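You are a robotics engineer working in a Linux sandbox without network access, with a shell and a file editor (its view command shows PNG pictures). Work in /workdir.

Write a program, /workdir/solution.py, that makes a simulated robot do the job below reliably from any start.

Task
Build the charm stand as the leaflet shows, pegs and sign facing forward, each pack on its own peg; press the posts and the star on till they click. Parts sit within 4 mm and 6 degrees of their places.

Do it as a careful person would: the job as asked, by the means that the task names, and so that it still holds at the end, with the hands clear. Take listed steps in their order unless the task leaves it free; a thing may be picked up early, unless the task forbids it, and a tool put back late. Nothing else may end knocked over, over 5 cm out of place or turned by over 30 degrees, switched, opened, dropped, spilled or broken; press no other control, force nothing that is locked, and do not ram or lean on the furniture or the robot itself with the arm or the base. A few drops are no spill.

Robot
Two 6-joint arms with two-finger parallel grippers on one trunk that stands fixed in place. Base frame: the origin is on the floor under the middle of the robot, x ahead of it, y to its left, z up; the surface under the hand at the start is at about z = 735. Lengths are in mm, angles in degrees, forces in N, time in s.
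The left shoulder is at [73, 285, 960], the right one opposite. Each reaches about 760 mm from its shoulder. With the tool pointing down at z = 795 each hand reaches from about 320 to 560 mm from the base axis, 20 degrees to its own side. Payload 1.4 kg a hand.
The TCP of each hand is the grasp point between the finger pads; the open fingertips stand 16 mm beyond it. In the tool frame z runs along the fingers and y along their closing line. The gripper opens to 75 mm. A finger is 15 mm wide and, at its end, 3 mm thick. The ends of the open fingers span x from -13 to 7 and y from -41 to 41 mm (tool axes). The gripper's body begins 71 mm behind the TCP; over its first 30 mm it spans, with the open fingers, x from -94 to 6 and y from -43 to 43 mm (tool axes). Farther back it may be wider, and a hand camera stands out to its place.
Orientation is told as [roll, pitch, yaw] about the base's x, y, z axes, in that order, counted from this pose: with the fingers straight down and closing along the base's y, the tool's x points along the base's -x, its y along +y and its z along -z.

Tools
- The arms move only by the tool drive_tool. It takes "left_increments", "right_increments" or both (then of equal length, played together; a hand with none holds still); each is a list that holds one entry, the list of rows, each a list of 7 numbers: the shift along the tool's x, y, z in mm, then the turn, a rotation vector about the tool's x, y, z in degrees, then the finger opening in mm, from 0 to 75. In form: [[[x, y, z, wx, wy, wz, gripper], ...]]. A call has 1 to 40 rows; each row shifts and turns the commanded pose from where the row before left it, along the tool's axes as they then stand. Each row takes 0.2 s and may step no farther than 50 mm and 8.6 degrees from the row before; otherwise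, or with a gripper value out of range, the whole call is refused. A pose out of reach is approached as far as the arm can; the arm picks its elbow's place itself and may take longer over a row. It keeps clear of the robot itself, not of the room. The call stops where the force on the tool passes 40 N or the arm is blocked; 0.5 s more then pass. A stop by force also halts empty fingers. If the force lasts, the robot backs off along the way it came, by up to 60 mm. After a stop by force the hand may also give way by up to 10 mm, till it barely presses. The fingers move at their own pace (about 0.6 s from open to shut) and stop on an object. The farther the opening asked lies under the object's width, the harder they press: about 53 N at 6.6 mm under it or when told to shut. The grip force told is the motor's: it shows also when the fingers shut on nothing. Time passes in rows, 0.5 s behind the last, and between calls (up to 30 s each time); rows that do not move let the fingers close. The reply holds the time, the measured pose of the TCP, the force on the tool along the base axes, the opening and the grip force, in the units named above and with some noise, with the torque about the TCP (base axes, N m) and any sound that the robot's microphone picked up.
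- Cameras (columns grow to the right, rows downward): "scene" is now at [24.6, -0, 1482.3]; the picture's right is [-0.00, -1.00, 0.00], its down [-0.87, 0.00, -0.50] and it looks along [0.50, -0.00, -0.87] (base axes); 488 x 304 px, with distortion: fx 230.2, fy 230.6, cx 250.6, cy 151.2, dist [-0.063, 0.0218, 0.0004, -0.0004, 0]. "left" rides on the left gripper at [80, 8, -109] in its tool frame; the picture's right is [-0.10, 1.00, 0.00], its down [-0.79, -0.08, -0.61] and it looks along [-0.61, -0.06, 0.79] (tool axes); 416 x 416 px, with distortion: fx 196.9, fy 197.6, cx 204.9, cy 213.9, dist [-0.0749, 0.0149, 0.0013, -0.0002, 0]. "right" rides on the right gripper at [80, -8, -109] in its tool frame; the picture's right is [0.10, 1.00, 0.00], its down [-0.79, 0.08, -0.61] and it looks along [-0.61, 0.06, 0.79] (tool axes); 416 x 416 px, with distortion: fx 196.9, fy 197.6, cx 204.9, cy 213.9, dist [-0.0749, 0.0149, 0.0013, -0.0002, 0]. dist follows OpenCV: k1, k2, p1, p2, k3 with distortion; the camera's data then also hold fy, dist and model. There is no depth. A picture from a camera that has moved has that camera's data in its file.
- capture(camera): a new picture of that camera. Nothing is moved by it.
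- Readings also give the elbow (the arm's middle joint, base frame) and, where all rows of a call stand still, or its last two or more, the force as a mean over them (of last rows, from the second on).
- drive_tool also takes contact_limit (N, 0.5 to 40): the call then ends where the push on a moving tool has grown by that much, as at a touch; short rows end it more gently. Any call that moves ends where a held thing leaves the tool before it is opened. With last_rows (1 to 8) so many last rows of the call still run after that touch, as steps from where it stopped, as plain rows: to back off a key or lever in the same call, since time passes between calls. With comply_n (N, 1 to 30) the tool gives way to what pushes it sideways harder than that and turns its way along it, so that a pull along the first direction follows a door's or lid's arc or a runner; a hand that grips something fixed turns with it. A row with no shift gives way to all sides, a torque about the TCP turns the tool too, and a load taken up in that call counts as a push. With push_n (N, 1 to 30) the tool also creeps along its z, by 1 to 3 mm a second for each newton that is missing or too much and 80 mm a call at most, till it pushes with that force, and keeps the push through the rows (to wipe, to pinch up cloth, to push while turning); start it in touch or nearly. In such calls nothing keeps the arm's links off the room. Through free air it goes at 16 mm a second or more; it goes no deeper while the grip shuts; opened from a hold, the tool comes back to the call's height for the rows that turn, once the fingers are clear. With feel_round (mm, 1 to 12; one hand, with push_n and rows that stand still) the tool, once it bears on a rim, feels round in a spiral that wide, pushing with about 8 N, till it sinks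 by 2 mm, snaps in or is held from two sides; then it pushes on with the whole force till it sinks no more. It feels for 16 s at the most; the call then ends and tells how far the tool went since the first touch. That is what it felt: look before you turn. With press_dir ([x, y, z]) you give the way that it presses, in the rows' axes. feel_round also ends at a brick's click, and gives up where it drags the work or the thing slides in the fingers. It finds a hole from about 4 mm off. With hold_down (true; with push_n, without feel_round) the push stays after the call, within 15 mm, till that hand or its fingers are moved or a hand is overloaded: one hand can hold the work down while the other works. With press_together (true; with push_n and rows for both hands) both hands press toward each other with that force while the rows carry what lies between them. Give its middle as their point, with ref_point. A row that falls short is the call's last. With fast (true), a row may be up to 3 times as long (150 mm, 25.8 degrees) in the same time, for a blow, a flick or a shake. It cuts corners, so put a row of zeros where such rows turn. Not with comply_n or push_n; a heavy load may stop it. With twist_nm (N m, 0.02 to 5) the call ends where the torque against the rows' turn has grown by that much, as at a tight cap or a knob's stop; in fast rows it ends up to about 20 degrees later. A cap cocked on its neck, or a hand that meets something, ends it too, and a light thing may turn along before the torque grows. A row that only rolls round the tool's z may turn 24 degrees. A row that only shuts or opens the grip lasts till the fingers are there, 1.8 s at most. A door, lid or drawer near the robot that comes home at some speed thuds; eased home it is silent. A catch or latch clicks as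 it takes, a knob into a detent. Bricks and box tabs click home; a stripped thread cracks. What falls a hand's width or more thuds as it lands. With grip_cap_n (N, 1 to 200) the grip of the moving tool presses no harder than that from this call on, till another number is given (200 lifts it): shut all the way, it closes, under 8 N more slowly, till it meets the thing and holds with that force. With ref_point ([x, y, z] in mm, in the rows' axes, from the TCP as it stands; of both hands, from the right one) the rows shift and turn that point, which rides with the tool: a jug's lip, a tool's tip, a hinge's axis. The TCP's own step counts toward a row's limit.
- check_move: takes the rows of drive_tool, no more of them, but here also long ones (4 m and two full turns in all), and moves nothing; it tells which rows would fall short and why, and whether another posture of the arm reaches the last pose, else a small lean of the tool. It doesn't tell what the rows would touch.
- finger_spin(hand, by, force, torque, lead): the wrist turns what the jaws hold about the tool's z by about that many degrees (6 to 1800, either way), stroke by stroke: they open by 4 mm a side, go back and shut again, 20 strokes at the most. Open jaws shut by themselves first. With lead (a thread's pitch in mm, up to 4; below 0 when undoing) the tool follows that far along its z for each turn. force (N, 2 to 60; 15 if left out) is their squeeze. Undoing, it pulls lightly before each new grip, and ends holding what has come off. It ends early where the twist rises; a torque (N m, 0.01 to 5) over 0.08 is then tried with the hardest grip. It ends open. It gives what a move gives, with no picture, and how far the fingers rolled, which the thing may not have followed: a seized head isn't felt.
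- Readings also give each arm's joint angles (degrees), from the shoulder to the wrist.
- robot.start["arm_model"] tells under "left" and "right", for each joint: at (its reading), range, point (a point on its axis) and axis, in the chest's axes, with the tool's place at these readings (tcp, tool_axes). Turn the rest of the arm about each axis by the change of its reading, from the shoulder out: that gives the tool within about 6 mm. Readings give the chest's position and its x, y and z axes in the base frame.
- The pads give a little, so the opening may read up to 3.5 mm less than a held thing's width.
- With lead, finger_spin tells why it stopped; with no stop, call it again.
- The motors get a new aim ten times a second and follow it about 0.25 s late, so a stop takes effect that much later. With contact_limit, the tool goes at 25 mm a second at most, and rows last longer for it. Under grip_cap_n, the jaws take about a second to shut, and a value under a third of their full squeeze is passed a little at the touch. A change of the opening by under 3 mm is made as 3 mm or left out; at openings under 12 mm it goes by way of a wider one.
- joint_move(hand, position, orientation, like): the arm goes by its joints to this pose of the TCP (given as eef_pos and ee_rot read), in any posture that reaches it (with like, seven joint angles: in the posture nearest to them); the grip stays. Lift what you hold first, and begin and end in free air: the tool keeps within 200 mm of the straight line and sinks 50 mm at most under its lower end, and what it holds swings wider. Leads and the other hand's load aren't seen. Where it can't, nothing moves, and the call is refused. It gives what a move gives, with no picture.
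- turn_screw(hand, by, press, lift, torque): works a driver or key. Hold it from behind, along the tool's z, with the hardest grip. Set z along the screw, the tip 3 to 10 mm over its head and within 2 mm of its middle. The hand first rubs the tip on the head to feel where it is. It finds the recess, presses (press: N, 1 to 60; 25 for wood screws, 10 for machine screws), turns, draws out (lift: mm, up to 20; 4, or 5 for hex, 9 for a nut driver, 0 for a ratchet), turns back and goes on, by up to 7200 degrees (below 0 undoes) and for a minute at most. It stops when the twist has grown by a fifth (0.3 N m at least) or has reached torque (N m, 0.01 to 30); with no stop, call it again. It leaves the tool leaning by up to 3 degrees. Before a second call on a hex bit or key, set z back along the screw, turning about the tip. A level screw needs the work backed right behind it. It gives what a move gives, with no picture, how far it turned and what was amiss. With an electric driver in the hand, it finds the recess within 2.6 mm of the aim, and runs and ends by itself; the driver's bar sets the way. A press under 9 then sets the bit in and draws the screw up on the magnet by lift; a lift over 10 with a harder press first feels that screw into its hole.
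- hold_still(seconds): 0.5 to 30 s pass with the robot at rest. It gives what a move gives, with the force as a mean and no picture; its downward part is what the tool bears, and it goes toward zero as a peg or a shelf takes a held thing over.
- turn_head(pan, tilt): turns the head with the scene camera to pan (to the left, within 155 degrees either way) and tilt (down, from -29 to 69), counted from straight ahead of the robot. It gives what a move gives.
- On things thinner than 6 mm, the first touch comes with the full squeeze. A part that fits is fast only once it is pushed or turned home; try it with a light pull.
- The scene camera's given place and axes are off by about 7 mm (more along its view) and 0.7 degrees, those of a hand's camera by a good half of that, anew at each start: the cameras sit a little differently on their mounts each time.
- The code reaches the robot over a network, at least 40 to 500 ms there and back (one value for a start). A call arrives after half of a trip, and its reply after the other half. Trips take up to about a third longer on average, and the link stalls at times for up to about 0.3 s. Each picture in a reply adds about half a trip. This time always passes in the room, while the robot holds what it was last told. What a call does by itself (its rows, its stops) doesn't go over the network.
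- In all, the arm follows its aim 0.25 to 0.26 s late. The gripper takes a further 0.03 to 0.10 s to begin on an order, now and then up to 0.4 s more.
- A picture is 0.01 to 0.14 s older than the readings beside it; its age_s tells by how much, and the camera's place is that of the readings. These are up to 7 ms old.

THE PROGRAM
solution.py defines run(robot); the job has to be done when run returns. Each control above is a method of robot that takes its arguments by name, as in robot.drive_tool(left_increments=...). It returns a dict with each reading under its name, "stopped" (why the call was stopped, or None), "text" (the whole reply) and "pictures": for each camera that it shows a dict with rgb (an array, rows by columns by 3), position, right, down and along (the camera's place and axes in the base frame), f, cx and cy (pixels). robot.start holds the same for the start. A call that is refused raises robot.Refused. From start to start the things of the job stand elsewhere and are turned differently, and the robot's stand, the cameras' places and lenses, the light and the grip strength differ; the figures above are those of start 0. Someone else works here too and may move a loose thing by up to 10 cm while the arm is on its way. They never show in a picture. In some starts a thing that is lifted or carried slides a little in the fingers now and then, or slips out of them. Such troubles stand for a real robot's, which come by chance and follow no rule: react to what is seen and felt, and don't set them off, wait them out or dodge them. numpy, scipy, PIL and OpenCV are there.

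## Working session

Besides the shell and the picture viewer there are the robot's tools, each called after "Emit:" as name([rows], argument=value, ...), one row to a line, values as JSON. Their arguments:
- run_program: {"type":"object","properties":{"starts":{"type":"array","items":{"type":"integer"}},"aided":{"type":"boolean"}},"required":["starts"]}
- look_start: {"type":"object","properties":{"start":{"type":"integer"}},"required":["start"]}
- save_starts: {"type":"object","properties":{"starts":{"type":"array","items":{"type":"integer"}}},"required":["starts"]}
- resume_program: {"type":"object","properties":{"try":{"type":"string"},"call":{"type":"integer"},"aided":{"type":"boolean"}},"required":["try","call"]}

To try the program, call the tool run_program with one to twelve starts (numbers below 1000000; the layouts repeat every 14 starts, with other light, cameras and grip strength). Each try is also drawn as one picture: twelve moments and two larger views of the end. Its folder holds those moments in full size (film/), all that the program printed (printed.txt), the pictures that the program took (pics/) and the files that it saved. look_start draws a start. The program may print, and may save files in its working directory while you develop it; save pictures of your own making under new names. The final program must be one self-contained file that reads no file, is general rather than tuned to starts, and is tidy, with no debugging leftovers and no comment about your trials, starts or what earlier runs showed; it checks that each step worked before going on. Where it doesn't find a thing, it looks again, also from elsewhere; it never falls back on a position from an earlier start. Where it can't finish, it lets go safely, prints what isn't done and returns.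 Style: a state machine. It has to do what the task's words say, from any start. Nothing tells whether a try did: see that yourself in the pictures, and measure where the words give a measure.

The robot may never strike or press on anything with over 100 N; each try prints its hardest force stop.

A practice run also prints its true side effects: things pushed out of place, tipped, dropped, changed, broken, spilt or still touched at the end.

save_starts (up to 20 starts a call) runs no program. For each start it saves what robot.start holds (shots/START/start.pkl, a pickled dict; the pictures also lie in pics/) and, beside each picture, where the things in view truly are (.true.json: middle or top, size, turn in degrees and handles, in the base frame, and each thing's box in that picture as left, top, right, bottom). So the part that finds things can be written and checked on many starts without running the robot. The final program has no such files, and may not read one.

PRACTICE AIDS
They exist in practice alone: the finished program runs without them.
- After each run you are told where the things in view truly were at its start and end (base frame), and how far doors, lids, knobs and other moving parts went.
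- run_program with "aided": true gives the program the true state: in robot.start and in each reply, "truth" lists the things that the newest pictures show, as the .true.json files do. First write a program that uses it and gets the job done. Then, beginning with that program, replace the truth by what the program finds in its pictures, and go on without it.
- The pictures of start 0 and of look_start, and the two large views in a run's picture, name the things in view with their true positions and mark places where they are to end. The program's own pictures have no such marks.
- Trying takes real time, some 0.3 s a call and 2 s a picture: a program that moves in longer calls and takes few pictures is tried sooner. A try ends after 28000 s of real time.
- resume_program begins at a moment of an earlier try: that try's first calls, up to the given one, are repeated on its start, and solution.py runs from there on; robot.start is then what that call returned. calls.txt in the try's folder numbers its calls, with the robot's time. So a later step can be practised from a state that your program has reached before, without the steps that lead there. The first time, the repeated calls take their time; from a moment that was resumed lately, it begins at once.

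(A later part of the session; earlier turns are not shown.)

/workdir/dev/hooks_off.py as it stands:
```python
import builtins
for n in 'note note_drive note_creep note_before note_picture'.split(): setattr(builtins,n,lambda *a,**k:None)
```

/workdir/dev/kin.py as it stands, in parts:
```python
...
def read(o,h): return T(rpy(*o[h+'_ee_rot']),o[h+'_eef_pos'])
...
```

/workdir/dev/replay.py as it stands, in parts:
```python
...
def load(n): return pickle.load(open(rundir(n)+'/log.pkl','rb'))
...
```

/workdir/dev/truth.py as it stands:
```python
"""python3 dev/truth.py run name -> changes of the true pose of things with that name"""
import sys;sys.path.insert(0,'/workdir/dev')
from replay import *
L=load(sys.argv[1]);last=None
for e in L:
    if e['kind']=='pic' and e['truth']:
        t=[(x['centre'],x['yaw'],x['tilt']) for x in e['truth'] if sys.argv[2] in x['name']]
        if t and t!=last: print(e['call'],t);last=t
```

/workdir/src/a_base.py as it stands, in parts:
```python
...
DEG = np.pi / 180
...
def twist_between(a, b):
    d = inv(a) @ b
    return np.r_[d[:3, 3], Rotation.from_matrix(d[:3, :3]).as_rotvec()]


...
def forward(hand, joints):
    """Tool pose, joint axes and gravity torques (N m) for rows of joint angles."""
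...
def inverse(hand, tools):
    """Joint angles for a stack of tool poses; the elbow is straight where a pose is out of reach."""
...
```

```bash
cd /workdir && cat tmp/j4.py; python3 dev/truth.py 13:5 post | tail -22 | cut -c1-260; grep -n "reply" runs/013_start5/out.txt | cut -c1-200; grep -n "move" runs/013_start5/out.txt | cut -c1-230
```

```text
import sys;sys.path.insert(0,'/workdir/dev')
from replay import *
import kin
np.set_printoptions(precision=1,suppress=True,linewidth=200,floatmode='fixed')
for d in sorted(x[:-6] for x in glob.glob('runs/%03d_*/x.pkl'%int(sys.argv[1]))):
    out=pickle.load(open(d+'/x.pkl','rb'));print(d,out[0][1],out[0][2][:3,3])
    E={}
    for tag,h,T,r in out:
        M=kin.read(r,h);E.setdefault(tag,[]).append(np.r_[M[:3,3]-T[:3,3],Rotation.from_matrix(M[:3,:3]@T[:3,:3].T).as_rotvec()/DEG])
    for n in dict.fromkeys(t[0] for t in E):
        if n=='round': print('  round',np.array(E[n,0]+E[n,1])[[0,-1]].ravel());continue
        e=[np.array(E[n,s])[1:] for s in range(3) if (n,s) in E]
        print('  %-7s mean'%n,e[0].mean(0)[:3],'sd',e[0].std(0)[:3],'rot%.2f'%np.linalg.norm(e[0].std(0)[3:]),*[' step mean %s sd %s'%((x-e[0]).mean(0)[:3],(x-e[0]).std(0)[:3]) for x in e[1:]])
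140 [([710.0, -192.0, 782.0], -102.0, 0), ([506.0, 60.0, 817.0], -91.0, 1), ([731.0, -277.0, 782.0], -99.0, 0), ([577.0, -401.0, 782.0], -63.0, 0)]
157 [([710.0, -192.0, 782.0], -102.0, 0), ([505.0, 62.0, 800.0], -91.0, 0), ([731.0, -277.0, 782.0], -99.0, 0), ([577.0, -401.0, 782.0], -63.0, 0)]
171 [([710.0, -192.0, 782.0], -102.0, 0), ([505.0, 62.0, 800.0], -91.0, 0), ([731.0, -277.0, 782.0], -99.0, 0), ([502.0, -159.0, 834.0], 0.0, 1)]
175 [([710.0, -192.0, 782.0], -102.0, 0), ([505.0, 62.0, 800.0], -91.0, 0), ([731.0, -277.0, 782.0], -99.0, 0), ([505.0, -161.0, 816.0], 0.0, 1)]
189 [([710.0, -192.0, 782.0], -102.0, 0), ([505.0, 62.0, 800.0], -91.0, 0), ([731.0, -277.0, 782.0], -99.0, 0), ([505.0, -162.0, 800.0], 0.0, 0)]
352 [([502.0, 60.0, 908.0], 0.0, 1), ([505.0, 62.0, 800.0], -91.0, 0), ([731.0, -277.0, 782.0], -99.0, 0), ([505.0, -162.0, 800.0], 0.0, 0)]
365 [([503.0, 63.0, 896.0], 1.0, 1), ([505.0, 62.0, 800.0], -91.0, 0), ([731.0, -277.0, 782.0], -99.0, 0), ([505.0, -162.0, 800.0], 0.0, 0)]
382 [([505.0, 62.0, 880.0], 1.0, 0), ([505.0, 62.0, 800.0], -91.0, 0), ([731.0, -277.0, 782.0], -99.0, 0), ([505.0, -162.0, 800.0], 0.0, 0)]
395 [([505.0, 62.0, 880.0], 1.0, 0), ([505.0, 62.0, 800.0], -91.0, 0), ([502.0, -162.0, 913.0], 0.0, 1), ([505.0, -162.0, 800.0], 0.0, 0)]
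400 [([505.0, 62.0, 880.0], 1.0, 0), ([505.0, 62.0, 800.0], -91.0, 0), ([506.0, -162.0, 897.0], 0.0, 1), ([505.0, -162.0, 800.0], 0.0, 0)]
418 [([505.0, 62.0, 880.0], 1.0, 0), ([505.0, 62.0, 800.0], -91.0, 0), ([505.0, -162.0, 880.0], -1.0, 0), ([505.0, -162.0, 800.0], 0.0, 0)]
594 [([509.0, 62.0, 882.0], -1.0, 5), ([505.0, 62.0, 800.0], -91.0, 0), ([505.0, -162.0, 880.0], -1.0, 0), ([505.0, -162.0, 800.0], 0.0, 0)]
597 [([504.0, 62.0, 882.0], -1.0, 2), ([505.0, 62.0, 800.0], -91.0, 0), ([505.0, -162.0, 880.0], -1.0, 0), ([505.0, -162.0, 800.0], 0.0, 0)]
623 [([505.0, 62.0, 881.0], -1.0, 0), ([505.0, 62.0, 800.0], -91.0, 0), ([505.0, -162.0, 880.0], -1.0, 0), ([505.0, -162.0, 800.0], 0.0, 0)]
637 [([504.0, 62.0, 882.0], 0.0, 1), ([505.0, 62.0, 800.0], -91.0, 0), ([504.0, -162.0, 880.0], 0.0, 1), ([505.0, -162.0, 800.0], 0.0, 0)]
651 [([504.0, 62.0, 882.0], 0.0, 2), ([505.0, 62.0, 800.0], -91.0, 0), ([504.0, -162.0, 880.0], 0.0, 2), ([505.0, -162.0, 800.0], 0.0, 0)]
683 [([505.0, 62.0, 882.0], 0.0, 1), ([505.0, 62.0, 800.0], -91.0, 0), ([505.0, -162.0, 880.0], 0.0, 1), ([505.0, -162.0, 800.0], 0.0, 0)]
698 [([504.0, 62.0, 882.0], 0.0, 2), ([505.0, 62.0, 800.0], -91.0, 0), ([504.0, -162.0, 880.0], 0.0, 2), ([505.0, -162.0, 800.0], 0.0, 0)]
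722 [([505.0, 62.0, 882.0], 0.0, 1), ([505.0, 62.0, 800.0], -91.0, 0), ([504.0, -162.0, 880.0], 0.0, 1), ([505.0, -162.0, 800.0], 0.0, 0)]
732 [([503.0, 62.0, 882.0], 0.0, 3), ([505.0, 62.0, 800.0], -91.0, 0), ([504.0, -162.0, 880.0], 0.0, 2), ([505.0, -162.0, 800.0], 0.0, 0)]
766 [([504.0, 62.0, 882.0], 0.0, 2), ([505.0, 62.0, 800.0], -91.0, 0), ([504.0, -162.0, 880.0], 0.0, 2), ([505.0, -162.0, 800.0], 0.0, 0)]
812 [([504.0, 63.0, 882.0], 0.0, 2), ([505.0, 62.0, 800.0], -91.0, 0), ([504.0, -161.0, 880.0], 0.0, 2), ([505.0, -162.0, 800.0], 0.0, 0)]
185:153 241    reply {'heard': 'snap'}
228:185 288    reply {'heard': 'snap'}
482:378 546    reply {'heard': 'snap'}
528:414 593    reply {'heard': 'snap'}
772:591 863    reply {'heard': 'pop'}
774:592 864    reply {'heard': 'pop'}
776:593 865    reply {'heard': 'snap'}
834:634 924    reply {'heard': 'pop'}
1073:808 1158    reply {'heard': 'snap'}
32:23 65 move post post0@112 <right w22 at[ 631. -286.  794.] pitch29 yaw39 open42 back[-15. -13.  50.] c0.9> <right w22 at[512.  62. 812.] pitch29 yaw0 open42 back[-20.  -0.  50.] c0.9>
142:113 187 move post post0@112 <left w22 at[447. 155. 780.] pitch22 yaw-41 open42 back[-11.  10.  52.] c0.1> <left w22 at[517.  66. 798.] pitch22 yaw-89 open42 back[-0. 15. 52.] c0.1>
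195:157 246 move post post0@-112 <right w22 at[ 587. -403.  781.] pitch15 yaw30 open42 back[-9. -5. 54.] c0.3> <right w22 at[ 517. -166.  799.] pitch15 yaw90 open42 back[  0. -10.  54.] c0.3>
237:189 293 move rail rail0@0 <right w22 at[378. 216. 755.] pitch30 yaw61 open42 back[-10. -18.  50.] c0.4> <right w22 at[517. -88. 839.] pitch29 yaw90 open42 back[  0. -20.  50.] c0.0>
322:255 369 move yellow pack pack0@0 <right w40 at[ 343. -197.  759.] pitch37 yaw15 open60 back[ 0.  0. 45.] c0.1> <right w40 at[482. -51. 794.] pitch37 yaw0 open60 back[-24.  -0.  47.] c0.9>
360:282 409 move red pack pack0@66 <right w40 at[ 495. -264.  759.] pitch37 yaw-19 open60 back[-23.   8.  47.] c0.1> <right w40 at[481.  16. 794.] pitch37 yaw0 open52 back[-24.  -0.  47.] c2.2>
400:311 453 move blue pack pack0@-66 <right w40 at[ 578. -290.  769.] pitch37 yaw-27 open60 back[-22.  11.  47.] c0.6> <right w40 at[ 481. -115.  803.] pitch37 yaw0 open52 back[-24.   0.  47.] c1.9>
439:339 496 move post post1@112 <right w22 at[ 718. -191.  778.] pitch44 yaw-11 open42 back[ 0.  0. 45.] c1.6> <right w22 at[516.  56. 877.] pitch45 yaw90 open42 back[  0. -28.  43.] c4.1>
491:382 551 move post post1@-112 <right w22 at[ 739. -276.  778.] pitch52 yaw-9 open42 back[-31.   5.  39.] c0.9> <right w22 at[ 517. -168.  876.] pitch52 yaw90 open42 back[ -0. -32.  39.] c1.6>
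537:418 598 move rail None <left w22 at[577. 202. 755.] pitch29 yaw-93 open42 back[ 1. 20. 50.] c0.6> <left w22 at[540. 242. 755.] pitch29 yaw-90 open42 back[ 0. 20. 50.] c0.0>
568:442 636 move rail rail1@0 <left w22 at[539. 310. 754.] pitch45 yaw-90 open42 back[ 0. 28. 43.] c0.5> <left w22 at[517. -10. 918.] pitch44 yaw-89 open42 back[-0. 28. 43.] c0.5>
615:477 682 move pink pack pack1@66 <right w40 at[ 382. -333.  759.] pitch37 yaw-38 open60 back[-19.  15.  47.] c0.1> <right w40 at[481.  17. 875.] pitch37 yaw0 open60 back[-24.  -0.  47.] c0.8>
654:506 729 move green pack pack1@-66 <right w40 at[ 449. -392.  759.] pitch37 yaw-2 open60 back[-24.   1.  47.] c0.1> <right w40 at[ 481. -116.  874.] pitch37 yaw0 open60 back[-24.   0.  47.] c0.8>
660:508 737 move green pack pack1@-66 <right w40 at[ 450. -392.  759.] pitch37 yaw4 open60 back[-24.  -2.  47.] c0.1> <right w40 at[ 481. -116.  874.] pitch37 yaw0 open60 back[-24.   0.  47.] c0.8>
700:537 777 move purple pack pack1@0 <right w40 at[ 535. -378.  759.] pitch37 yaw-7 open60 back[-24.   3.  47.] c0.1> <right w40 at[481. -49. 873.] pitch37 yaw0 open52 back[-24.  -0.  47.] c2.1>
706:539 782 move purple pack pack1@0 <right w40 at[ 538. -379.  759.] pitch37 yaw4 open60 back[-24.  -2.  47.] c0.1> <right w40 at[481. -50. 873.] pitch37 yaw0 open52 back[-24.  -0.  47.] c2.1>
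746:568 825 move sign sign1@0 <left w5.4 at[649. 212. 788.] pitch52 yaw-32 open25 back[-27.  17.  39.] c3.1> <left w5.4 at[510. -46. 966.] pitch52 yaw-30 open25 back[-28.  16.  39.] c3.1>
787:597 869 move star star1@0 <right w8 at[ 594. -195.  766.] pitch44 yaw73 open28 back[ -8. -27.  43.] c0.5> <right w8 at[514. -56. 981.] pitch44 yaw91 open28 back[ -0. -28.  43.] c3.0>
880:663 961 move star star1@0 <right w32.4 at[356. -56. 763.] pitch29 yaw-39 open52 back[-15.  13.  50.] c0.5> <right w32.4 at[509. -48. 977.] pitch31 yaw0 open52 back[-21.   0.  49.] c3.6>
988:744 1066 move star star1@0 <right w8 at[356. -65. 767.] pitch37 yaw48 open28 back[-16. -18.  47.] c0.2> <right w8 at[511. -54. 981.] pitch37 yaw91 open28 back[ -1. -27.  36.] c6.8>
1036:778 1118 move star star1@0 <right w8 at[357. -63. 767.] pitch37 yaw49 open28 back[-16. -19.  47.] c0.2> <right w8 at[513. -54. 981.] pitch37 yaw91 open28 back[ -1. -28.  36.] c8.4>
```

```bash
cd /workdir && sed -n 752,790p runs/013_start5/out.txt | cut -c1-200; echo ...; sed -n 800,860p runs/013_start5/out.txt | cut -c1-200; grep -n "pop" runs/013_*/out.txt runs/011*/out.txt
```

```text
574 841    creep 20.60 [1.8 1.2 0.7] [-0.1 -0.4  0.5] 0.70
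575 842    creep 9.00 [ 0.5 -0.3  0.4] [ 0.  -0.5  0.6] 0.70
576 843    creep 3.10 [ 0.   0.8 -0.3] [ 0.2 -0.5  0.7] 1.30
577 844    creep 0.40 [-0.1 -0.7  0.2] [ 0.2 -0.5  0.6] 1.10
578 845 closed 4.70
579 847 STATE carry
581 852   pic left *foot:84/97/25 *sign:99/82/70
581 852 STATE fit_on
581 852    creep 6.49 [ 5.3 -2.3  0. ] [-1.4 -1.2  0.8] 0.00
582 854    creep 3.67 [ 0.7 -0.7  0. ] [-0.1 -0.1 -0.2] 0.40
583 855    creep 2.74 [ 0.9 -0.7  0. ] [-0.  -0.1 -0.2] -0.20
584 856    creep 2.99 [-0.   0.6  0. ] [ 0.1  0.1 -0.2] 1.30
585 857    creep 0.24 [-0.2 -0.2  0. ] [ 0.1  0.1 -0.3] -1.00
586 858    creep 0.80 [-0.5  0.1  0. ] [ 0.1  0.2 -0.2] -0.70
587 858   pic left *foot:83/50/21 *sign:99/82/71
587 858 line_up [-0.1 -1.   0.8  0.4 -1.   1.3] [-0.1 -0.2  0.1]
587 858 lower [-0.1 -1.  18.3  0.4 -1.  18.8] 0.00
588 860 lower [-0.1 -1.2 16.9  0.4 -1.2 17.3] 0.70
589 861 lower [-0.1 -1.1 12.9  0.4 -1.1 12.8] 0.40
590 862 lower [ 0.8 -1.2 11.7  1.4 -1.2 11.6] 4.70
591 863    reply {'heard': 'pop'}
591 863 lower [ 3.1 -1.3 11.4  4.1 -1.3 11.9] 5.80
592 864    reply {'heard': 'pop'}
592 864 lower [ 4.5 -2.   8.2  6.5 -2.   9.8] 0.80
593 865    reply {'heard': 'snap'}
593 865 lower [ 3.  -0.8  4.8  5.2 -0.8  5.7] 1.50
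594 865    jump sign [-0.7 -0.7  0. ] [ 0.   1.4 -2.7] 0.93 0.99
594 865   pic left *foot:63/50/19 *sign:99/94/72
594 865 lower [ 1.2 -0.9  4.5  0.5 -0.9  5.1] 1.50
594 865 STATE let_go
596 869 STATE check
597 869   pic left *foot:73/50/16 *sign:96/87/96
597 869 sits sign 1.37 [-0.2  0.8  0.9] [-0.1 -1.  -0. ]
597 869 STATE choose
597 869 STATE plan
597 869 move star star1@0 <right w8 at[ 594. -195.  766.] pitch44 yaw73 open28 back[ -8. -27.  43.] c0.5> <right w8 at[514. -56. 981.] pitch44 yaw91 open28 back[ -0. -28.  43.] c3.0>
597 869 STATE reach
600 881   pic right foot:92/99/75 purp:55/22/51! *star:88/99/100
602 884   pic right foot:87/99/66 *star:82/99/100
...
611 898   pic right *foot:89/0/15! *star:80/80/67
611 898 STATE fit_on
611 898    creep 17.43 [ 1.9 -1.3  0. ] [ 0.3 -0.3 -0.3] 0.50
612 901    creep 3.78 [ 0.6 -0.9  0. ] [ 0.4 -0.8 -0.3] 1.50
613 902    creep -0.28 [ 0.5 -0.   0. ] [ 0.5 -1.  -0.2] 1.90
614 903    creep -0.54 [0.1 1.1 0. ] [ 0.2 -0.4 -0.1] 0.60
615 904    creep -0.54 [0.  0.5 0. ] [ 0.2 -0.3 -0.1] 0.30
616 904   pic right *foot:90/0/17! *star:79/83/68
616 904 line_up [-0.7 -0.3 -0.9] [-0.6  0.5  0. ]
616 904 lower [-0.7 -0.3 10.6] 0.00
617 906 lower [0.4 0.  9. ] 2.20
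618 907 lower [1.1 0.6 8.3] 4.10
619 908 lower [1.1 1.8 7.9] 5.90
620 909 lower [1.  2.6 7.4] 7.20
621 910 lower [1.2 3.  6.9] 9.60
621 910 SETBACK the star does not go on
621 910 STATE recover
623 912   pic right *foot:91/0/17! *star:80/79/67
623 912 STATE rethink
623 912 rethink star star1@0 <right w8 at[517. -54. 980.] pitch46 yaw91 open28 back[ -1. -29.  43.] c4.9>
623 912 STATE carry
625 914   pic right *foot:90/0/17! *star:81/83/68
625 914 STATE fit_on
625 914    creep 10.39 [2.2 1.1 0. ] [ 1.  -0.4  0. ] 1.70
626 917    creep 4.35 [0.8 0.1 0. ] [ 0.1  0.  -0. ] 1.50
627 918    creep 3.53 [-0.2 -0.2  0. ] [-0.   0.2  0. ] 0.80
628 919    creep -0.77 [ 0.3 -0.   0. ] [0. 0. 0.] 1.40
629 919   pic right *foot:84/0/17! *star:78/84/67
629 919 line_up [-0.4  0.1 -1. ] [-0.1 -0.  -0. ]
629 919 lower [-0.4  0.1 10.5] 0.00
630 920 lower [-0.3  0.7  9. ] 1.40
631 922 lower [-0.7  1.6  8.8] 1.80
632 922 lower [-1.1  2.7  8.3] 3.80
633 924 lower [-0.9  3.1  7.5] 6.90
634 924    reply {'heard': 'pop'}
634 924 lower [1.4 4.8 7.4] 7.80
635 925 lower [1.6 5.6 6.6] 9.20
635 925 SETBACK the star does not go on
635 925 STATE recover
637 927   pic right *foot:84/0/19! *star:81/80/67
637 927 STATE rethink
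637 927 rethink star star1@0 <right w8 at[514. -53. 980.] pitch46 yaw91 open28 back[ -1. -29.  43.] c6.4>
637 927 STATE carry
639 930   pic right *foot:91/0/17! *star:81/80/67
639 930 STATE fit_on
639 930    creep 10.40 [1.5 2.3 0. ] [ 0.9 -0.4 -0.2] 0.80
640 932    creep 5.56 [-0.1  0.9  0. ] [ 0.7 -0.3 -0.2] 2.10
641 933    creep 0.01 [ 0.7 -0.1  0. ] [ 0.8 -0.6 -0.2] 0.90
642 934    creep 0.30 [ 0.4 -0.3  0. ] [ 0.7 -0.5 -0.2] 1.00
643 934   pic right *foot:89/0/17! *star:79/82/67
643 934 line_up [ 0.   0.1 -0.2] [-0.9  0.5  0.2]
643 934 lower [ 0.   0.1 11.3] 0.00
644 936 lower [0.1 0.3 9.2] 1.10
645 937 lower [1.2 1.  8.5] 1.10
646 938 lower [1.9 2.3 8. ] 3.60
647 939 lower [2.2 3.3 7.5] 5.30
648 940 lower [2.8 3.8 7.2] 7.50
649 941 lower [3.6 4.6 6.8] 9.90
649 941 SETBACK the star does not go on
649 941 STATE recover
651 942   pic right *foot:88/0/17! *star:81/80/67
runs/013_start0/out.txt:547:426 738    reply {'heard': 'pop'}
runs/013_start5/out.txt:772:591 863    reply {'heard': 'pop'}
runs/013_start5/out.txt:774:592 864    reply {'heard': 'pop'}
runs/013_start5/out.txt:834:634 924    reply {'heard': 'pop'}
runs/011_start12/out.txt:462:627 1093    reply {'heard': 'pop'}
```

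```bash
cd /workdir && cat dev/kin.py | head -60; cat > tmp/k1.py <<'E'
import sys;sys.path.insert(0,'/workdir/dev')
from replay import *
import kin
np.set_printoptions(precision=2,suppress=True,linewidth=200)
def jac(h,q):
    tool,points,axes,w=(v[0] for v in forward(h,q))
    return np.c_[np.cross(axes,tool[:3,3]-points)/1000,axes]   # rows: joints
for d in sorted(glob.glob('runs/014_*/x.pkl')):
    out=pickle.load(open(d,'rb'));E=[];T_=[]
    for tag,h,T,r in out:
        if tag[0]=='round':continue
        q=inverse(h,kin.read(r,h))[0];a=inverse(h,T)[0]
        E.append(a-q);T_.append(jac(h,q)@np.r_[r[h+'_wrist_force'],r[h+'_ft_torque']])
    E=np.array(E);T_=np.array(T_)
    print(d,'e mean',E.mean(0),'sd',E.std(0));print('   tau mean',T_.mean(0),'sd',T_.std(0),'slope',np.array([np.polyfit(E[:,i],T_[:,i],1)[0] for i in range(6)]),'corr',np.array([np.corrcoef(E[:,i],T_[:,i])[0,1] for i in range(6)]))
E
python3 tmp/k1.py
```

```text
import numpy as np, cv2, pickle, os, time
from scipy.spatial.transform import Rotation as Rot
np.set_printoptions(precision=2,suppress=True,linewidth=170)
R0=np.diag([-1.,1,-1])
def rpy(r,p,y): return Rot.from_euler('xyz',[r,p,y],degrees=True).as_matrix()@R0
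def to_rpy(R): return Rot.from_matrix(R@R0.T).as_euler('xyz',degrees=True)
def rot(v): return cv2.Rodrigues(np.asarray(v,float))[0]
def rvec(R): return Rot.from_matrix(R).as_rotvec()
def T(R=np.eye(3),p=(0,0,0)):
    M=np.eye(4);M[:3,:3]=R;M[:3,3]=p;return M
def inv(M): return T(M[:3,:3].T,-M[:3,:3].T@M[:3,3])
def P(p,r=0,pi=0,y=0): return T(rpy(r,pi,y),p)
SIDE={'left':1,'right':-1}
LO=np.array([-148,-88,2,-88,2,-118.]);HI=np.array([173,118,175,88,178,118.])
def chain(h):
    s=SIDE[h];y=300*s
    pts=np.array([[60,y,919],[80,y,960],[80,y,1224],[325,y,1284],[399,y,1284],[434.3,y,1284.]])
    ax=np.array([[0,0,-s],[0,1,0],[0,1,0],[0,1,0],[0,0,s],[-s,0,0.]])
    return pts,ax,T(np.array([[0,0,1],[0,1,0],[-1,0,0.]]),[565.3,y,1240])
Q0=np.array([0,0,90,0,90,0.])
def fk(h,q,full=False):
    pts,ax,M=chain(h);A=np.eye(4);ps=[];As=[]
    for i in range(6):
        ps.append(A[:3,:3]@pts[i]+A[:3,3]);As.append(A[:3,:3]@ax[i])
        R=rot(ax[i]*np.radians(q[i]-Q0[i]));A=A@T(R,pts[i]-R@pts[i])
    return (A@M,np.array(ps),np.array(As)) if full else A@M
def ik(h,M):
    s=SIDE[h];R=M[:3,:3];W=M[:3,3]-166.3*R[:,2]-44*R[:,0]
    az=np.arctan2(W[1]-300*s,W[0]-60);Rz=rot([0,0,-az]);z=Rz@R[:,2];x=Rz@R[:,0]
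    lat=np.arcsin(np.clip(z[1],-1,1));pitch=np.arctan2(-z[2],z[0])
    xl=rot([0,0,-lat])@rot([0,-pitch,0])@x
    roll=np.arctan2(xl[1],-xl[2])
    r=np.hypot(W[0]-60,W[1]-300*s)-20-74*np.cos(pitch);v=W[2]-960+74*np.sin(pitch)
    l1,l2=264,np.hypot(245,60);d=np.hypot(r,v);c=(d*d-l1*l1-l2*l2)/(2*l1*l2)
    if abs(c)>1: return None
    b=np.arccos(c);q2=np.arctan2(r,v)-np.arctan2(l2*np.sin(b),l1+l2*np.cos(b));q3=b+np.arctan2(60,245)
    q=np.degrees([-s*az,q2,q3,pitch-q2-q3+np.pi/2,np.pi/2+s*lat,-s*roll])
    q[3]=(q[3]+180)%360-180
    return q
def margin(h,M):
    q=ik(h,M)
    if q is None: return -99
    return min((q-LO).min(),(HI-q).min(),q[2]-14)
def joints(o,h): return np.array(o[h+'_joint angles'])[[0,1,3,4,5,6]]
def read(o,h): return T(rpy(*o[h+'_ee_rot']),o[h+'_eef_pos'])
def show(M): return '%s %s'%(np.round(M[:3,3],1),np.round(to_rpy(M[:3,:3]),1))
runs/014_start1/x.pkl e mean [-0.05  0.16  0.05 -0.2  -0.11 -0.06] sd [0.14 0.18 0.33 0.41 0.24 0.27]
   tau mean [ 0.02 -0.14 -0.04  0.06 -0.02  0.01] sd [0.22 0.25 0.37 0.25 0.09 0.05] slope [ 0.17 -0.15 -0.21  0.06 -0.03 -0.04] corr [ 0.1  -0.11 -0.18  0.1  -0.08 -0.24]
runs/014_start2/x.pkl e mean [-0.03 -0.22  0.26 -0.47 -0.07 -0.09] sd [0.1  0.44 0.95 0.67 0.24 0.24]
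   tau mean [-0.07 -0.2  -0.4  -0.38  0.02 -0.05] sd [0.3  0.49 0.7  0.63 0.09 0.09] slope [ 0.13  0.11 -0.05  0.18 -0.03  0.01] corr [ 0.05  0.1  -0.07  0.19 -0.07  0.02]
runs/014_start3/x.pkl e mean [-0.06 -0.15 -0.01 -0.34  0.09  0.04] sd [0.1  0.26 0.48 0.37 0.22 0.26]
   tau mean [ 0.04 -0.17 -0.51 -0.43 -0.01  0.03] sd [0.23 0.34 0.61 0.49 0.09 0.05] slope [ 0.05  0.22  0.08  0.51 -0.01 -0.04] corr [ 0.02  0.17  0.06  0.39 -0.03 -0.2 ]
runs/014_start4/x.pkl e mean [ 0.01  0.22  0.03 -0.45 -0.07 -0.06] sd [0.11 0.25 0.32 0.34 0.25 0.23]
   tau mean [-0.03 -0.26 -0.11  0.02 -0.01  0.01] sd [0.27 0.32 0.38 0.23 0.09 0.04] slope [ 0.02 -0.43 -0.01  0.04  0.02 -0.06] corr [ 0.01 -0.33 -0.01  0.06  0.06 -0.31]
runs/014_start5/x.pkl e mean [-0.1   0.16 -0.2   0.16 -0.22 -0.38] sd [0.11 0.17 0.36 0.41 0.3  0.26]
   tau mean [-0.02  0.16  0.58  0.37  0.01 -0.02] sd [0.21 0.21 0.38 0.23 0.09 0.03] slope [ 0.25  0.14 -0.26  0.11 -0.07 -0.  ] corr [ 0.13  0.11 -0.25  0.2  -0.23 -0.02]
```

```bash
cd /workdir && cat > tmp/k2.py <<'E'
import sys;sys.path.insert(0,'/workdir/dev')
from replay import *
np.set_printoptions(precision=2,suppress=True,linewidth=200,floatmode='fixed')
def jac(h,q):
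    tool,points,axes,w=(v[0] for v in forward(h,q))
    return np.c_[np.cross(axes,tool[:3,3]-points)/1000,axes]
for run,rng in (('13:5',[(146,155),(372,380),(409,416),(629,636),(795,810)]),):
  L=[e for e in load(run) if e['kind']=='drive']
  for a,b in rng:
    print()
    first=None
    for e,n in zip(L,L[1:]):
        if a<=e['call']<=b and e['hand']==n['hand']:
            h=e['hand'];r=e['reply'];w=np.r_[r[h+'_wrist_force'],r[h+'_ft_torque']]
            T=forward(h,e['joints']).tool[0];C=forward(h,n['aim']).tool[0]
            if first is None:first=T
            print(e['call'],'e',n['aim']-e['joints'],'tau',jac(h,e['joints'])@w,'F',w[:3].round(1),'p',T[:3,3]-first[:3,3],'c',C[:3,3]-first[:3,3],r.get('heard') or '')
E
python3 tmp/k2.py
```

```text
146 e [ 0.04  0.02  0.36 -0.63 -0.47 -0.08] tau [-0.11 -0.69 -0.80 -0.49  0.01 -0.02] F [ 2.00 -0.90  0.80] p [0.00 0.00 0.00] c [ 0.03 -1.88 -1.49] 
147 e [ 0.02  0.06  0.49 -0.81 -0.47 -0.08] tau [-0.58 -1.04 -0.54  0.01  0.13  0.01] F [0.50 1.00 2.20] p [-0.01 -0.15 -1.36] c [ 0.00 -1.88 -3.74] 
148 e [ 0.02  0.05  0.74 -1.08 -0.47 -0.08] tau [ 0.30 -1.42  0.05  0.88 -0.16  0.18] F [-3.70  1.20  4.20] p [ 0.06 -0.26 -1.85] c [-0.01 -1.88 -5.24] 
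149 e [ 0.04  0.24  0.78 -1.30 -0.40 -0.07] tau [-0.39 -3.89 -1.95  0.08 -0.04  0.03] F [0.00 0.90 8.30] p [-0.12 -0.19 -2.06] c [-0.04 -1.88 -7.24] 
150 e [ 0.02  0.44  0.76 -1.45 -0.28 -0.08] tau [-0.27 -5.91 -3.22 -0.21 -0.14  0.02] F [ 0.70  0.20 12.10] p [-0.54 -0.62 -2.49] c [-0.08 -1.88 -9.24] 
151 e [ 0.04  0.51  0.99 -1.78 -0.27 -0.07] tau [-0.50 -5.10 -2.49  0.15 -0.01  0.05] F [-0.40  1.30 10.90] p [-0.44 -0.48 -2.93] c [ -0.12  -1.87 -11.23] 
152 e [ 0.10  0.62  1.15 -2.03 -0.16 -0.08] tau [-0.53 -6.07 -2.85  0.31 -0.08  0.08] F [-1.00  1.70 13.20] p [-0.29 -0.41 -3.28] c [ -0.17  -1.86 -13.23] 
153 e [ 0.13  0.85  0.86 -1.97  0.02  0.03] tau [-0.81 -5.95 -1.91  1.20 -0.04  0.10] F [-4.80  4.50 14.10] p [-0.84 -0.35 -4.58] c [ -0.23  -1.85 -15.22] snap
154 e [ 0.12  0.68  0.71 -1.63  0.02  0.03] tau [-1.14 -4.96 -1.59  0.95  0.10  0.14] F [-3.90  4.50 11.60] p [-0.75 -0.51 -4.08] c [ -0.15  -1.86 -12.69] 
155 e [-0.01 -0.22  0.82 -1.01  0.02 -0.07] tau [ 0.23  0.12  0.65  0.69 -0.04  0.14] F [-2.60  0.80  0.80] p [ -0.82  -1.75 -11.04] c [ -0.15  -1.86 -12.69] 

372 e [-0.11  0.69 -0.34 -0.50 -0.48 -0.79] tau [-0.60 -1.67 -0.89 -0.08 -0.02  0.03] F [ 0.20 -1.20  3.30] p [0.00 0.00 0.00] c [ 2.32  1.28 -3.31] 
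373 e [-0.06  0.74 -0.13 -0.71 -0.19 -0.79] tau [-1.19 -3.01 -1.90 -0.48  0.07 -0.03] F [ 1.50 -1.40  5.60] p [-0.06  0.24 -0.26] c [ 2.31  1.29 -5.31] 
374 e [-0.03  0.78  0.00 -0.81  0.11 -0.80] tau [-0.58 -3.07 -0.90  0.63 -0.23  0.19] F [-3.30 -4.00  6.60] p [-0.29  0.74 -0.91] c [ 2.28  1.29 -7.31] 
375 e [-0.03  0.83  0.33 -1.21  0.12 -0.79] tau [-1.20 -3.44 -1.38  0.31 -0.06  0.18] F [-1.70 -3.90  7.10] p [-0.37  0.73 -1.17] c [ 2.25  1.29 -9.31] 
376 e [ 0.02  0.88  0.47 -1.38  0.24 -0.79] tau [-2.07 -5.56 -2.96 -0.30 -0.06  0.06] F [ 0.40 -4.30 10.80] p [-0.27  0.60 -1.98] c [  2.21   1.28 -11.31] 
377 e [ 0.08  0.92  0.67 -1.59  0.52 -0.79] tau [-2.18 -6.91 -3.76 -0.48 -0.17  0.06] F [ 0.40 -4.50 13.30] p [-0.31  0.78 -2.34] c [  2.17   1.27 -13.31] 
378 e [ 0.08  1.01  0.69 -1.71  0.61 -0.78] tau [-2.52 -6.84 -3.49 -0.19 -0.07  0.05] F [ 0.00 -5.80 13.50] p [-0.68  0.84 -3.42] c [  2.12   1.26 -15.30] snap
379 e [ 0.08  0.96  0.34 -1.25  0.62 -0.80] tau [-2.02 -5.88 -2.91 -0.07 -0.13  0.00] F [-0.40 -5.20 11.70] p [-0.54  0.93 -2.96] c [  2.18   1.27 -13.04] 
380 e [-0.16  0.34 -0.47 -0.05  0.53 -0.69] tau [ 0.00 -0.52 -0.85 -0.62 -0.02 -0.09] F [2.20 1.80 0.50] p [ -1.84   2.67 -12.03] c [  2.18   1.27 -13.04] 

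409 e [ 0.04  1.25 -0.79 -0.27  0.71 -0.55] tau [-1.42 -3.18 -1.83 -0.06 -0.21 -0.01] F [ 0.00 -3.20  7.40] p [0.00 0.00 0.00] c [ 3.52 -1.10 -7.15] 
410 e [ 0.11  1.37 -0.65 -0.53  0.91 -0.55] tau [-1.77 -3.90 -2.25 -0.04 -0.30  0.05] F [ 0.10 -3.90  9.20] p [ 0.01 -0.09 -0.13] c [ 3.49 -1.10 -9.15] 
411 e [ 0.17  1.47 -0.58 -0.69  1.20 -0.63] tau [-2.34 -4.88 -2.70  0.04 -0.32  0.05] F [-0.30 -5.40 11.60] p [-0.09  0.13 -0.61] c [  3.45  -1.10 -11.16] 
412 e [ 0.31  1.56 -0.58 -0.78  1.59 -0.54] tau [-2.22 -5.11 -2.67  0.18 -0.42  0.11] F [-1.00 -5.30 12.30] p [-0.01 -0.08 -1.17] c [  3.41  -1.10 -13.16] 
413 e [ 0.36  1.68 -0.45 -1.04  1.77 -0.55] tau [-2.33 -5.37 -2.79  0.19 -0.48  0.10] F [-1.20 -5.60 12.90] p [-0.09 -0.04 -1.47] c [  3.36  -1.10 -15.17] 
414 e [ 0.40  1.77 -0.41 -1.22  1.80 -0.55] tau [-2.32 -6.60 -3.34  0.33 -0.60  0.13] F [-1.80 -5.90 16.00] p [-0.33 -0.27 -2.60] c [  3.31  -1.10 -17.17] snap
415 e [ 0.34  1.62 -0.67 -0.74  1.81 -0.63] tau [-2.76 -5.85 -3.40 -0.12 -0.35  0.02] F [ 0.30 -6.10 13.70] p [-0.32  0.24 -2.23] c [  3.38  -1.10 -14.65] 
416 e [-0.10  1.15 -1.01  0.15  0.39 -0.54] tau [-0.06  0.03  0.13  0.12 -0.00  0.07] F [-0.40 -0.20  0.10] p [ 0.00  0.38 -9.63] c [  3.38  -1.10 -14.65] 

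630 e [-0.19  0.13 -0.43 -0.11 -0.53  0.14] tau [-0.74 -1.22 -1.34 -0.78  0.04 -0.13] F [3.20 0.10 2.80] p [0.00 0.00 0.00] c [1.64 0.30 2.07] 
631 e [-0.13  0.33 -0.36 -0.13 -0.08  0.13] tau [-1.37 -1.45 -1.42 -0.74  0.23 -0.13] F [ 3.20 -1.20  3.20] p [-0.33  0.59 -0.27] c [ 1.66  0.32 -0.92] 
632 e [-0.08  0.64 -0.55  0.07  0.46  0.14] tau [-0.78 -2.39 -2.02 -0.83 -0.10 -0.13] F [ 2.80 -0.20  5.20] p [-0.80  1.42 -0.80] c [ 1.66  0.33 -3.92] 
633 e [ 0.05  0.64 -0.25 -0.04  0.93  0.05] tau [-1.01 -3.96 -2.57 -0.51 -0.33 -0.06] F [ 0.80 -1.90  8.30] p [-0.49  1.62 -1.62] c [ 1.66  0.35 -6.91] 
634 e [0.04 0.68 0.07 0.37 1.14 0.04] tau [-1.14 -4.44 -2.96 -0.68 -0.35 -0.07] F [ 1.10 -1.90  9.20] p [ 1.49  3.05 -1.79] c [ 1.64  0.35 -9.91] pop
635 e [ 0.15  0.91 -0.10  0.70  1.66 -0.06] tau [-1.05 -5.09 -3.32 -0.67 -0.51 -0.02] F [ 0.70 -1.90 10.60] p [ 1.69  3.59 -2.67] c [  1.60   0.35 -12.91] 
636 e [ 0.03  1.08 -1.67  1.41  0.59 -0.26] tau [ 0.36  0.55  0.92  0.78 -0.02  0.13] F [-3.10 -0.90 -1.40] p [-2.26 -3.51  5.73] c [-1.56 -4.71  3.25] 

796 e [-0.22  0.44 -1.32  0.31 -0.69 -0.86] tau [-0.54 -0.55 -0.89 -0.80  0.13 -0.16] F [3.30 0.60 1.40] p [0.00 0.00 0.00] c [2.98 0.99 3.55] 
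797 e [-0.19  0.40 -1.39  0.29 -0.70 -0.85] tau [-1.03 -0.35 -1.00 -1.05  0.28 -0.18] F [4.80 0.40 1.10] p [-0.07 -0.33 -3.67] c [3.06 1.04 0.58] 
798 e [-0.22  0.56 -1.49  0.44 -0.69 -0.84] tau [-0.62 -0.65 -0.94 -0.76  0.15 -0.10] F [3.20 0.50 1.60] p [ 0.00  0.05 -5.38] c [ 3.13  1.09 -2.10] 
799 e [-0.19  0.61 -1.36  0.63 -0.69 -0.85] tau [-0.83 -1.70 -1.63 -0.92  0.06 -0.15] F [3.60 0.10 3.80] p [ 1.17  0.25 -5.63] c [ 3.17  1.11 -3.58] 
800 e [-0.20  0.65 -1.23  0.67 -0.60 -0.84] tau [-0.95 -1.78 -1.53 -0.74  0.14 -0.12] F [ 2.90 -0.50  3.90] p [ 1.50  0.73 -5.95] c [ 3.20  1.13 -5.07] 
801 e [-0.19  0.62 -0.92  0.56 -0.39 -0.83] tau [-1.21 -2.36 -1.87 -0.76  0.16 -0.11] F [ 3.10 -1.00  5.20] p [ 1.70  1.36 -6.45] c [ 3.23  1.16 -7.05] 
802 e [-0.15  0.85 -1.00  0.65 -0.32 -0.83] tau [-1.12 -1.79 -0.83  0.16  0.21  0.00] F [-0.40 -2.80  3.70] p [ 1.75  1.31 -6.85] c [ 3.25  1.18 -9.04] 
803 e [-0.16  1.15 -1.23  0.92 -0.21 -0.85] tau [-1.43 -4.07 -2.76 -0.73  0.04 -0.07] F [ 2.20 -1.90  8.60] p [ 1.86  1.70 -7.07] c [  3.27   1.20 -11.03] 
804 e [-0.06  1.08 -0.94  0.78 -0.01 -0.82] tau [-1.42 -4.42 -2.88 -0.62 -0.02 -0.05] F [ 1.80 -2.20  9.40] p [ 2.31  1.63 -8.05] c [  3.29   1.21 -13.02] 
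805 e [-0.08  0.92 -0.32  0.45  0.01 -0.83] tau [-1.71 -5.49 -3.59 -0.83 -0.04 -0.11] F [ 2.00 -2.70 11.40] p [ 2.77  2.08 -8.46] c [  3.29   1.23 -15.01] 
806 e [-0.05  1.37 -0.86  0.86  0.19 -0.83] tau [-1.80 -5.95 -3.82 -0.76 -0.04 -0.07] F [ 1.80 -3.00 12.50] p [ 2.51  2.21 -8.92] c [  3.28   1.23 -17.00] 
807 e [ 0.00  1.18 -0.15  0.32  0.30 -0.82] tau [-1.33 -5.77 -3.18 -0.09 -0.17  0.04] F [-1.00 -3.60 12.00] p [ 2.68  2.09 -9.19] c [  3.27   1.24 -19.00] 
808 e [ 0.00  1.26 -0.01  0.14  0.30 -0.82] tau [-1.86 -7.39 -4.30 -0.37 -0.08  0.01] F [ 0.00 -4.20 15.60] p [ 2.38  1.99 -9.98] c [  3.24   1.24 -20.99] snap
809 e [ 0.00  1.33 -0.59  0.66  0.30 -0.83] tau [-0.95 -4.18 -1.53  0.91 -0.04  0.18] F [-4.20 -4.60  8.70] p [ 2.64  2.09 -9.58] c [  3.29   1.25 -18.68] 
810 e [-0.14  0.55 -0.86  0.68  0.31 -0.75] tau [-0.00 -0.28 -0.38 -0.28 -0.03 -0.01] F [0.90 0.60 0.60] p [  1.59   3.01 -17.63] c [  3.29   1.25 -18.68] 
```

```bash
cd /workdir && ls runs/014_start1 | head; tail -3 runs/014_start1/calls.txt | cut -c1-600; sed -n 20,22p runs/014_start1/calls.txt | cut -c1-600; python3 - <<'E'
import sys;sys.path.insert(0,'dev')
from replay import *
L=[e for e in load('13:5') if e['kind']=='drive']
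print(L[200]['reply']['text'])
out=pickle.load(open('runs/014_start1/x.pkl','rb'))
import kin
for tag,h,T,r in out[-6:]:
    M=kin.read(r,h);print(twist_between(T,M)/np.repeat([1,DEG],3))
E
sed -n 535,550p runs/013_start0/out.txt | cut -c1-200; grep -n move runs/013_start0/out.txt | cut -c1-220
```

```text
calls.txt
film
film.png
pics
printed.txt
solution.py
x.pkl
231 520.0 s drive_tool
232 528.6 s drive_tool
233 537.3 s drive_tool
20 29.0 s drive_tool
21 30.3 s drive_tool
22 32.2 s drive_tool
time: 359.1
left_eef_pos: [224.5, 472.1, 968.8]
left_ee_rot: [-2.3, 2.4, 0.3]
left_wrist_force: [0.4, -0.3, 0.4]
left_ft_torque: [-0.06, 0.01, -0.02]
left_gripper_width: 42.1
left_grip_force: 0.0
left_joint angles: [-39.7, 2.8, 0.0, 104.8, 75.7, 89.8, -39.4]
left_elbow: [85.0, 320.9, 1224.1]
right_eef_pos: [507.7, -86.0, 858.5]
right_ee_rot: [-1.2, -29.6, 93.7]
right_wrist_force: [-0.2, 0.2, 0.6]
right_ft_torque: [-0.07, 0.02, 0.0]
right_gripper_width: 20.9
right_grip_force: 55.7
right_joint angles: [20.8, 47.8, 0.0, 65.0, 56.4, 62.2, -70.0]
right_elbow: [262.0, -223.0, 1137.1]
right joints allow a turn about the tool's z of: [190.0, -40.0]
chest position: [-0.0, -0.0, 960.0]
chest axes: [[1.0, 0.0, 0.0], [0.0, 1.0, 0.0], [0.0, 0.0, 1.0]]
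head pan, tilt: [0.0, 55.0]
[-0.69 -0.2  -0.99  0.05 -0.    0.09]
[-0.14 -1.16  0.41 -0.   -0.01 -0.35]
[-0.06 -2.52 -0.14  0.1  -0.03 -0.52]
[-0.7  -6.04 -0.38  0.25 -0.07 -0.96]
[-0.45 -5.92 -0.31  0.14  0.03 -0.43]
[-1.33 -8.48 -0.82  0.19 -0.06 -0.69]
416 726    creep -0.92 [ 0.6 -1.   0. ] [-0.1 -0.4 -0.2] -1.30
417 728    creep -1.88 [ 1.3 -0.6  0. ] [-0.1 -0.3 -0.1] 0.40
418 729    creep -0.50 [0.6 0.1 0. ] [ 0.1 -0.  -0.1] -1.60
419 730    creep -0.11 [0.6 0.1 0. ] [ 0.2 -0.  -0.1] -0.90
420 731    creep 2.75 [-1.5  1.   0. ] [ 0.5  0.4 -0.2] -1.80
421 732    creep 3.73 [-2.2  1.9  0. ] [ 0.6  0.6 -0. ] 0.30
422 733    creep 1.11 [-0.4 -0.   0. ] [-0.1 -0.2 -0. ] -1.30
423 733   pic left *foot:85/98/32 *rail:90/99/70
423 733 line_up [ 0.1 -0.9  1.5  0.6 -0.9  1.8] [-0.1  0.2  0.1]
423 733 lower [ 0.1 -0.9 33.   0.6 -0.9 33.3] 0.00
424 736 lower [-1.5 -0.4 29.2 -1.3 -0.4 29.1] 4.00
425 737 lower [-1.4 -1.5 26.7 -2.5 -1.5 28.5] 7.50
426 738    reply {'heard': 'pop'}
426 738 lower [-0.9 -2.2 25.  -2.3 -2.2 28.1] 3.20
427 740    reply {'heard': 'snap'}
427 740 lower [-0.8 -1.  21.6 -1.2 -1.  23.2] 1.40
36:23 71 move post post0@112 <right w22 at[ 557. -287.  781.] pitch22 yaw-57 open42 back[-8. 13. 52.] c0.1> <right w22 at[464.   7. 798.] pitch22 yaw89 open42 back[ -0. -15.  52.] c0.1>
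80:56 125 move post post0@-112 <right w22 at[ 596. -506.  780.] pitch29 yaw-5 open42 back[-20.   2.  50.] c0.2> <right w22 at[ 465. -217.  798.] pitch30 yaw89 open42 back[ -0. -20.  50.] c0.3>
130:96 185 move rail rail0@0 <left w22 at[340. 257. 755.] pitch29 yaw-68 open42 back[-7. 19. 50.] c0.0> <left w22 at[464. -62. 839.] pitch29 yaw-90 open42 back[-0. 20. 50.] c0.0>
236:186 309 move blue pack pack0@-66 <right w40 at[ 515. -402.  759.] pitch37 yaw0 open60 back[-24.  -0.  47.] c0.1> <right w40 at[ 428. -165.  794.] pitch37 yaw0 open60 back[-24.   0.  47.] c0.9>
276:216 365 move red pack None <right w18 at[ 468. -277.  769.] pitch22 yaw89 open38 back[ -0. -15.  52.] c1.1> <right w18 at[ 537. -334.  769.] pitch22 yaw50 open38 back[-10. -12.  52.] c1.1>
303:237 410 move red pack pack0@66 <right w40 at[ 536. -326.  758.] pitch44 yaw-39 open60 back[-22.  18.  43.] c0.3> <right w40 at[428. -34. 793.] pitch45 yaw0 open60 back[-28.   0.  43.] c0.3>
354:274 472 move yellow pack None <right w18 at[ 313. -252.  770.] pitch15 yaw81 open38 back[ -2. -10.  54.] c1.2> <right w18 at[ 296. -212.  770.] pitch14 yaw30 open38 back[-9. -5. 54.] c1.2>
381:295 515 move yellow pack pack0@0 <left w40 at[ 298. -205.  759.] pitch37 yaw-60 open60 back[-12.  21.  47.] c0.1> <left w40 at[ 428. -100.  793.] pitch37 yaw0 open52 back[-24.   0.  47.] c2.2>
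423:327 574 move post post1@112 <right w22 at[ 621. -238.  794.] pitch29 yaw-21 open42 back[-19.   7.  50.] c2.1> <right w22 at[458.  11. 892.] pitch30 yaw0 open42 back[-20.   0.  50.] c2.1>
466:361 631 move post post1@-112 <right w22 at[ 688. -295.  778.] pitch44 yaw-33 open42 back[-24.  16.  43.] c2.3> <right w22 at[ 465. -218.  876.] pitch45 yaw89 open42 back[ -0. -28.  43.] c1.1>
516:398 689 move rail rail1@0 <left w22 at[524. 260. 755.] pitch37 yaw-83 open42 back[-3. 24. 47.] c0.2> <left w22 at[465. -62. 919.] pitch37 yaw-90 open42 back[ 0. 24. 47.] c0.2>
561:431 744 move pink pack pack1@66 <right w40 at[ 351. -303.  759.] pitch37 yaw-31 open60 back[-21.  13.  47.] c0.1> <right w40 at[429. -34. 874.] pitch37 yaw0 open60 back[-24.   0.  47.] c0.8>
602:462 800 move purple pack pack1@0 <right w40 at[ 412. -322.  759.] pitch37 yaw7 open60 back[-24.  -3.  47.] c0.1> <right w40 at[ 427. -100.  874.] pitch37 yaw0 open52 back[-24.   0.  47.] c2.0>
640:489 849 move green pack None <right w18 at[ 291. -399.  769.] pitch22 yaw-86 open38 back[-1. 15. 52.] c1.1> <right w18 at[ 297. -386.  769.] pitch22 yaw-50 open38 back[-10.  12.  52.] c1.1>
669:512 890 move green pack pack1@-66 <right w40 at[ 296. -393.  759.] pitch37 yaw39 open60 back[-19. -16.  47.] c0.1> <right w40 at[ 427. -166.  874.] pitch37 yaw0 open52 back[-24.   0.  47.] c2.0>
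721:551 953 move sign sign1@0 <left w5.4 at[630. 158. 787.] pitch52 yaw-38 open25 back[-25.  20.  39.] c3.1> <left w5.4 at[456. -97. 966.] pitch52 yaw-30 open25 back[-28.  16.  39.] c3.1>
764:585 1009 move star None <right w32.4 at[ 557. -221.  764.] pitch14 yaw27 open52 back[-9. -5. 54.] c1.0> <right w32.4 at[ 567. -273.  764.] pitch14 yaw40 open52 back[-8. -7. 54.] c1.0>
795:610 1053 move star star1@0 <right w32.4 at[ 567. -274.  763.] pitch22 yaw38 open52 back[-12. -10.  52.] c0.8> <right w32.4 at[ 460. -102.  978.] pitch22 yaw0 open52 back[-15.  -0.  52.] c2.3>
904:689 1173 move star star1@0 <right w32.4 at[ 569. -152.  763.] pitch22 yaw59 open52 back[ -8. -13.  52.] c0.8> <right w32.4 at[ 462. -101.  978.] pitch23 yaw0 open52 back[-16.  -0.  52.] c6.9>
996:752 1275 move star star1@0 <right w32.4 at[ 570. -184.  763.] pitch22 yaw60 open52 back[ -7. -13.  52.] c0.8> <right w32.4 at[ 463. -101.  978.] pitch23 yaw0 open52 back[-16.  -0.  52.] c11.4>
1109:838 1408 move star star1@0 <right w32.4 at[ 570. -151.  763.] pitch22 yaw60 open52 back[ -8. -13.  52.] c0.8> <right w32.4 at[ 463. -100.  978.] pitch23 yaw0 open52 back[-16.  -0.  52.] c15.9>
1222:919 1538 move star star1@0 <right w32.4 at[ 569. -152.  763.] pitch22 yaw59 open52 back[ -8. -13.  52.] c0.8> <right w32.4 at[ 462. -100.  978.] pitch23 yaw0 open52 back[-16.  -0.  52.] c20.4>
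```

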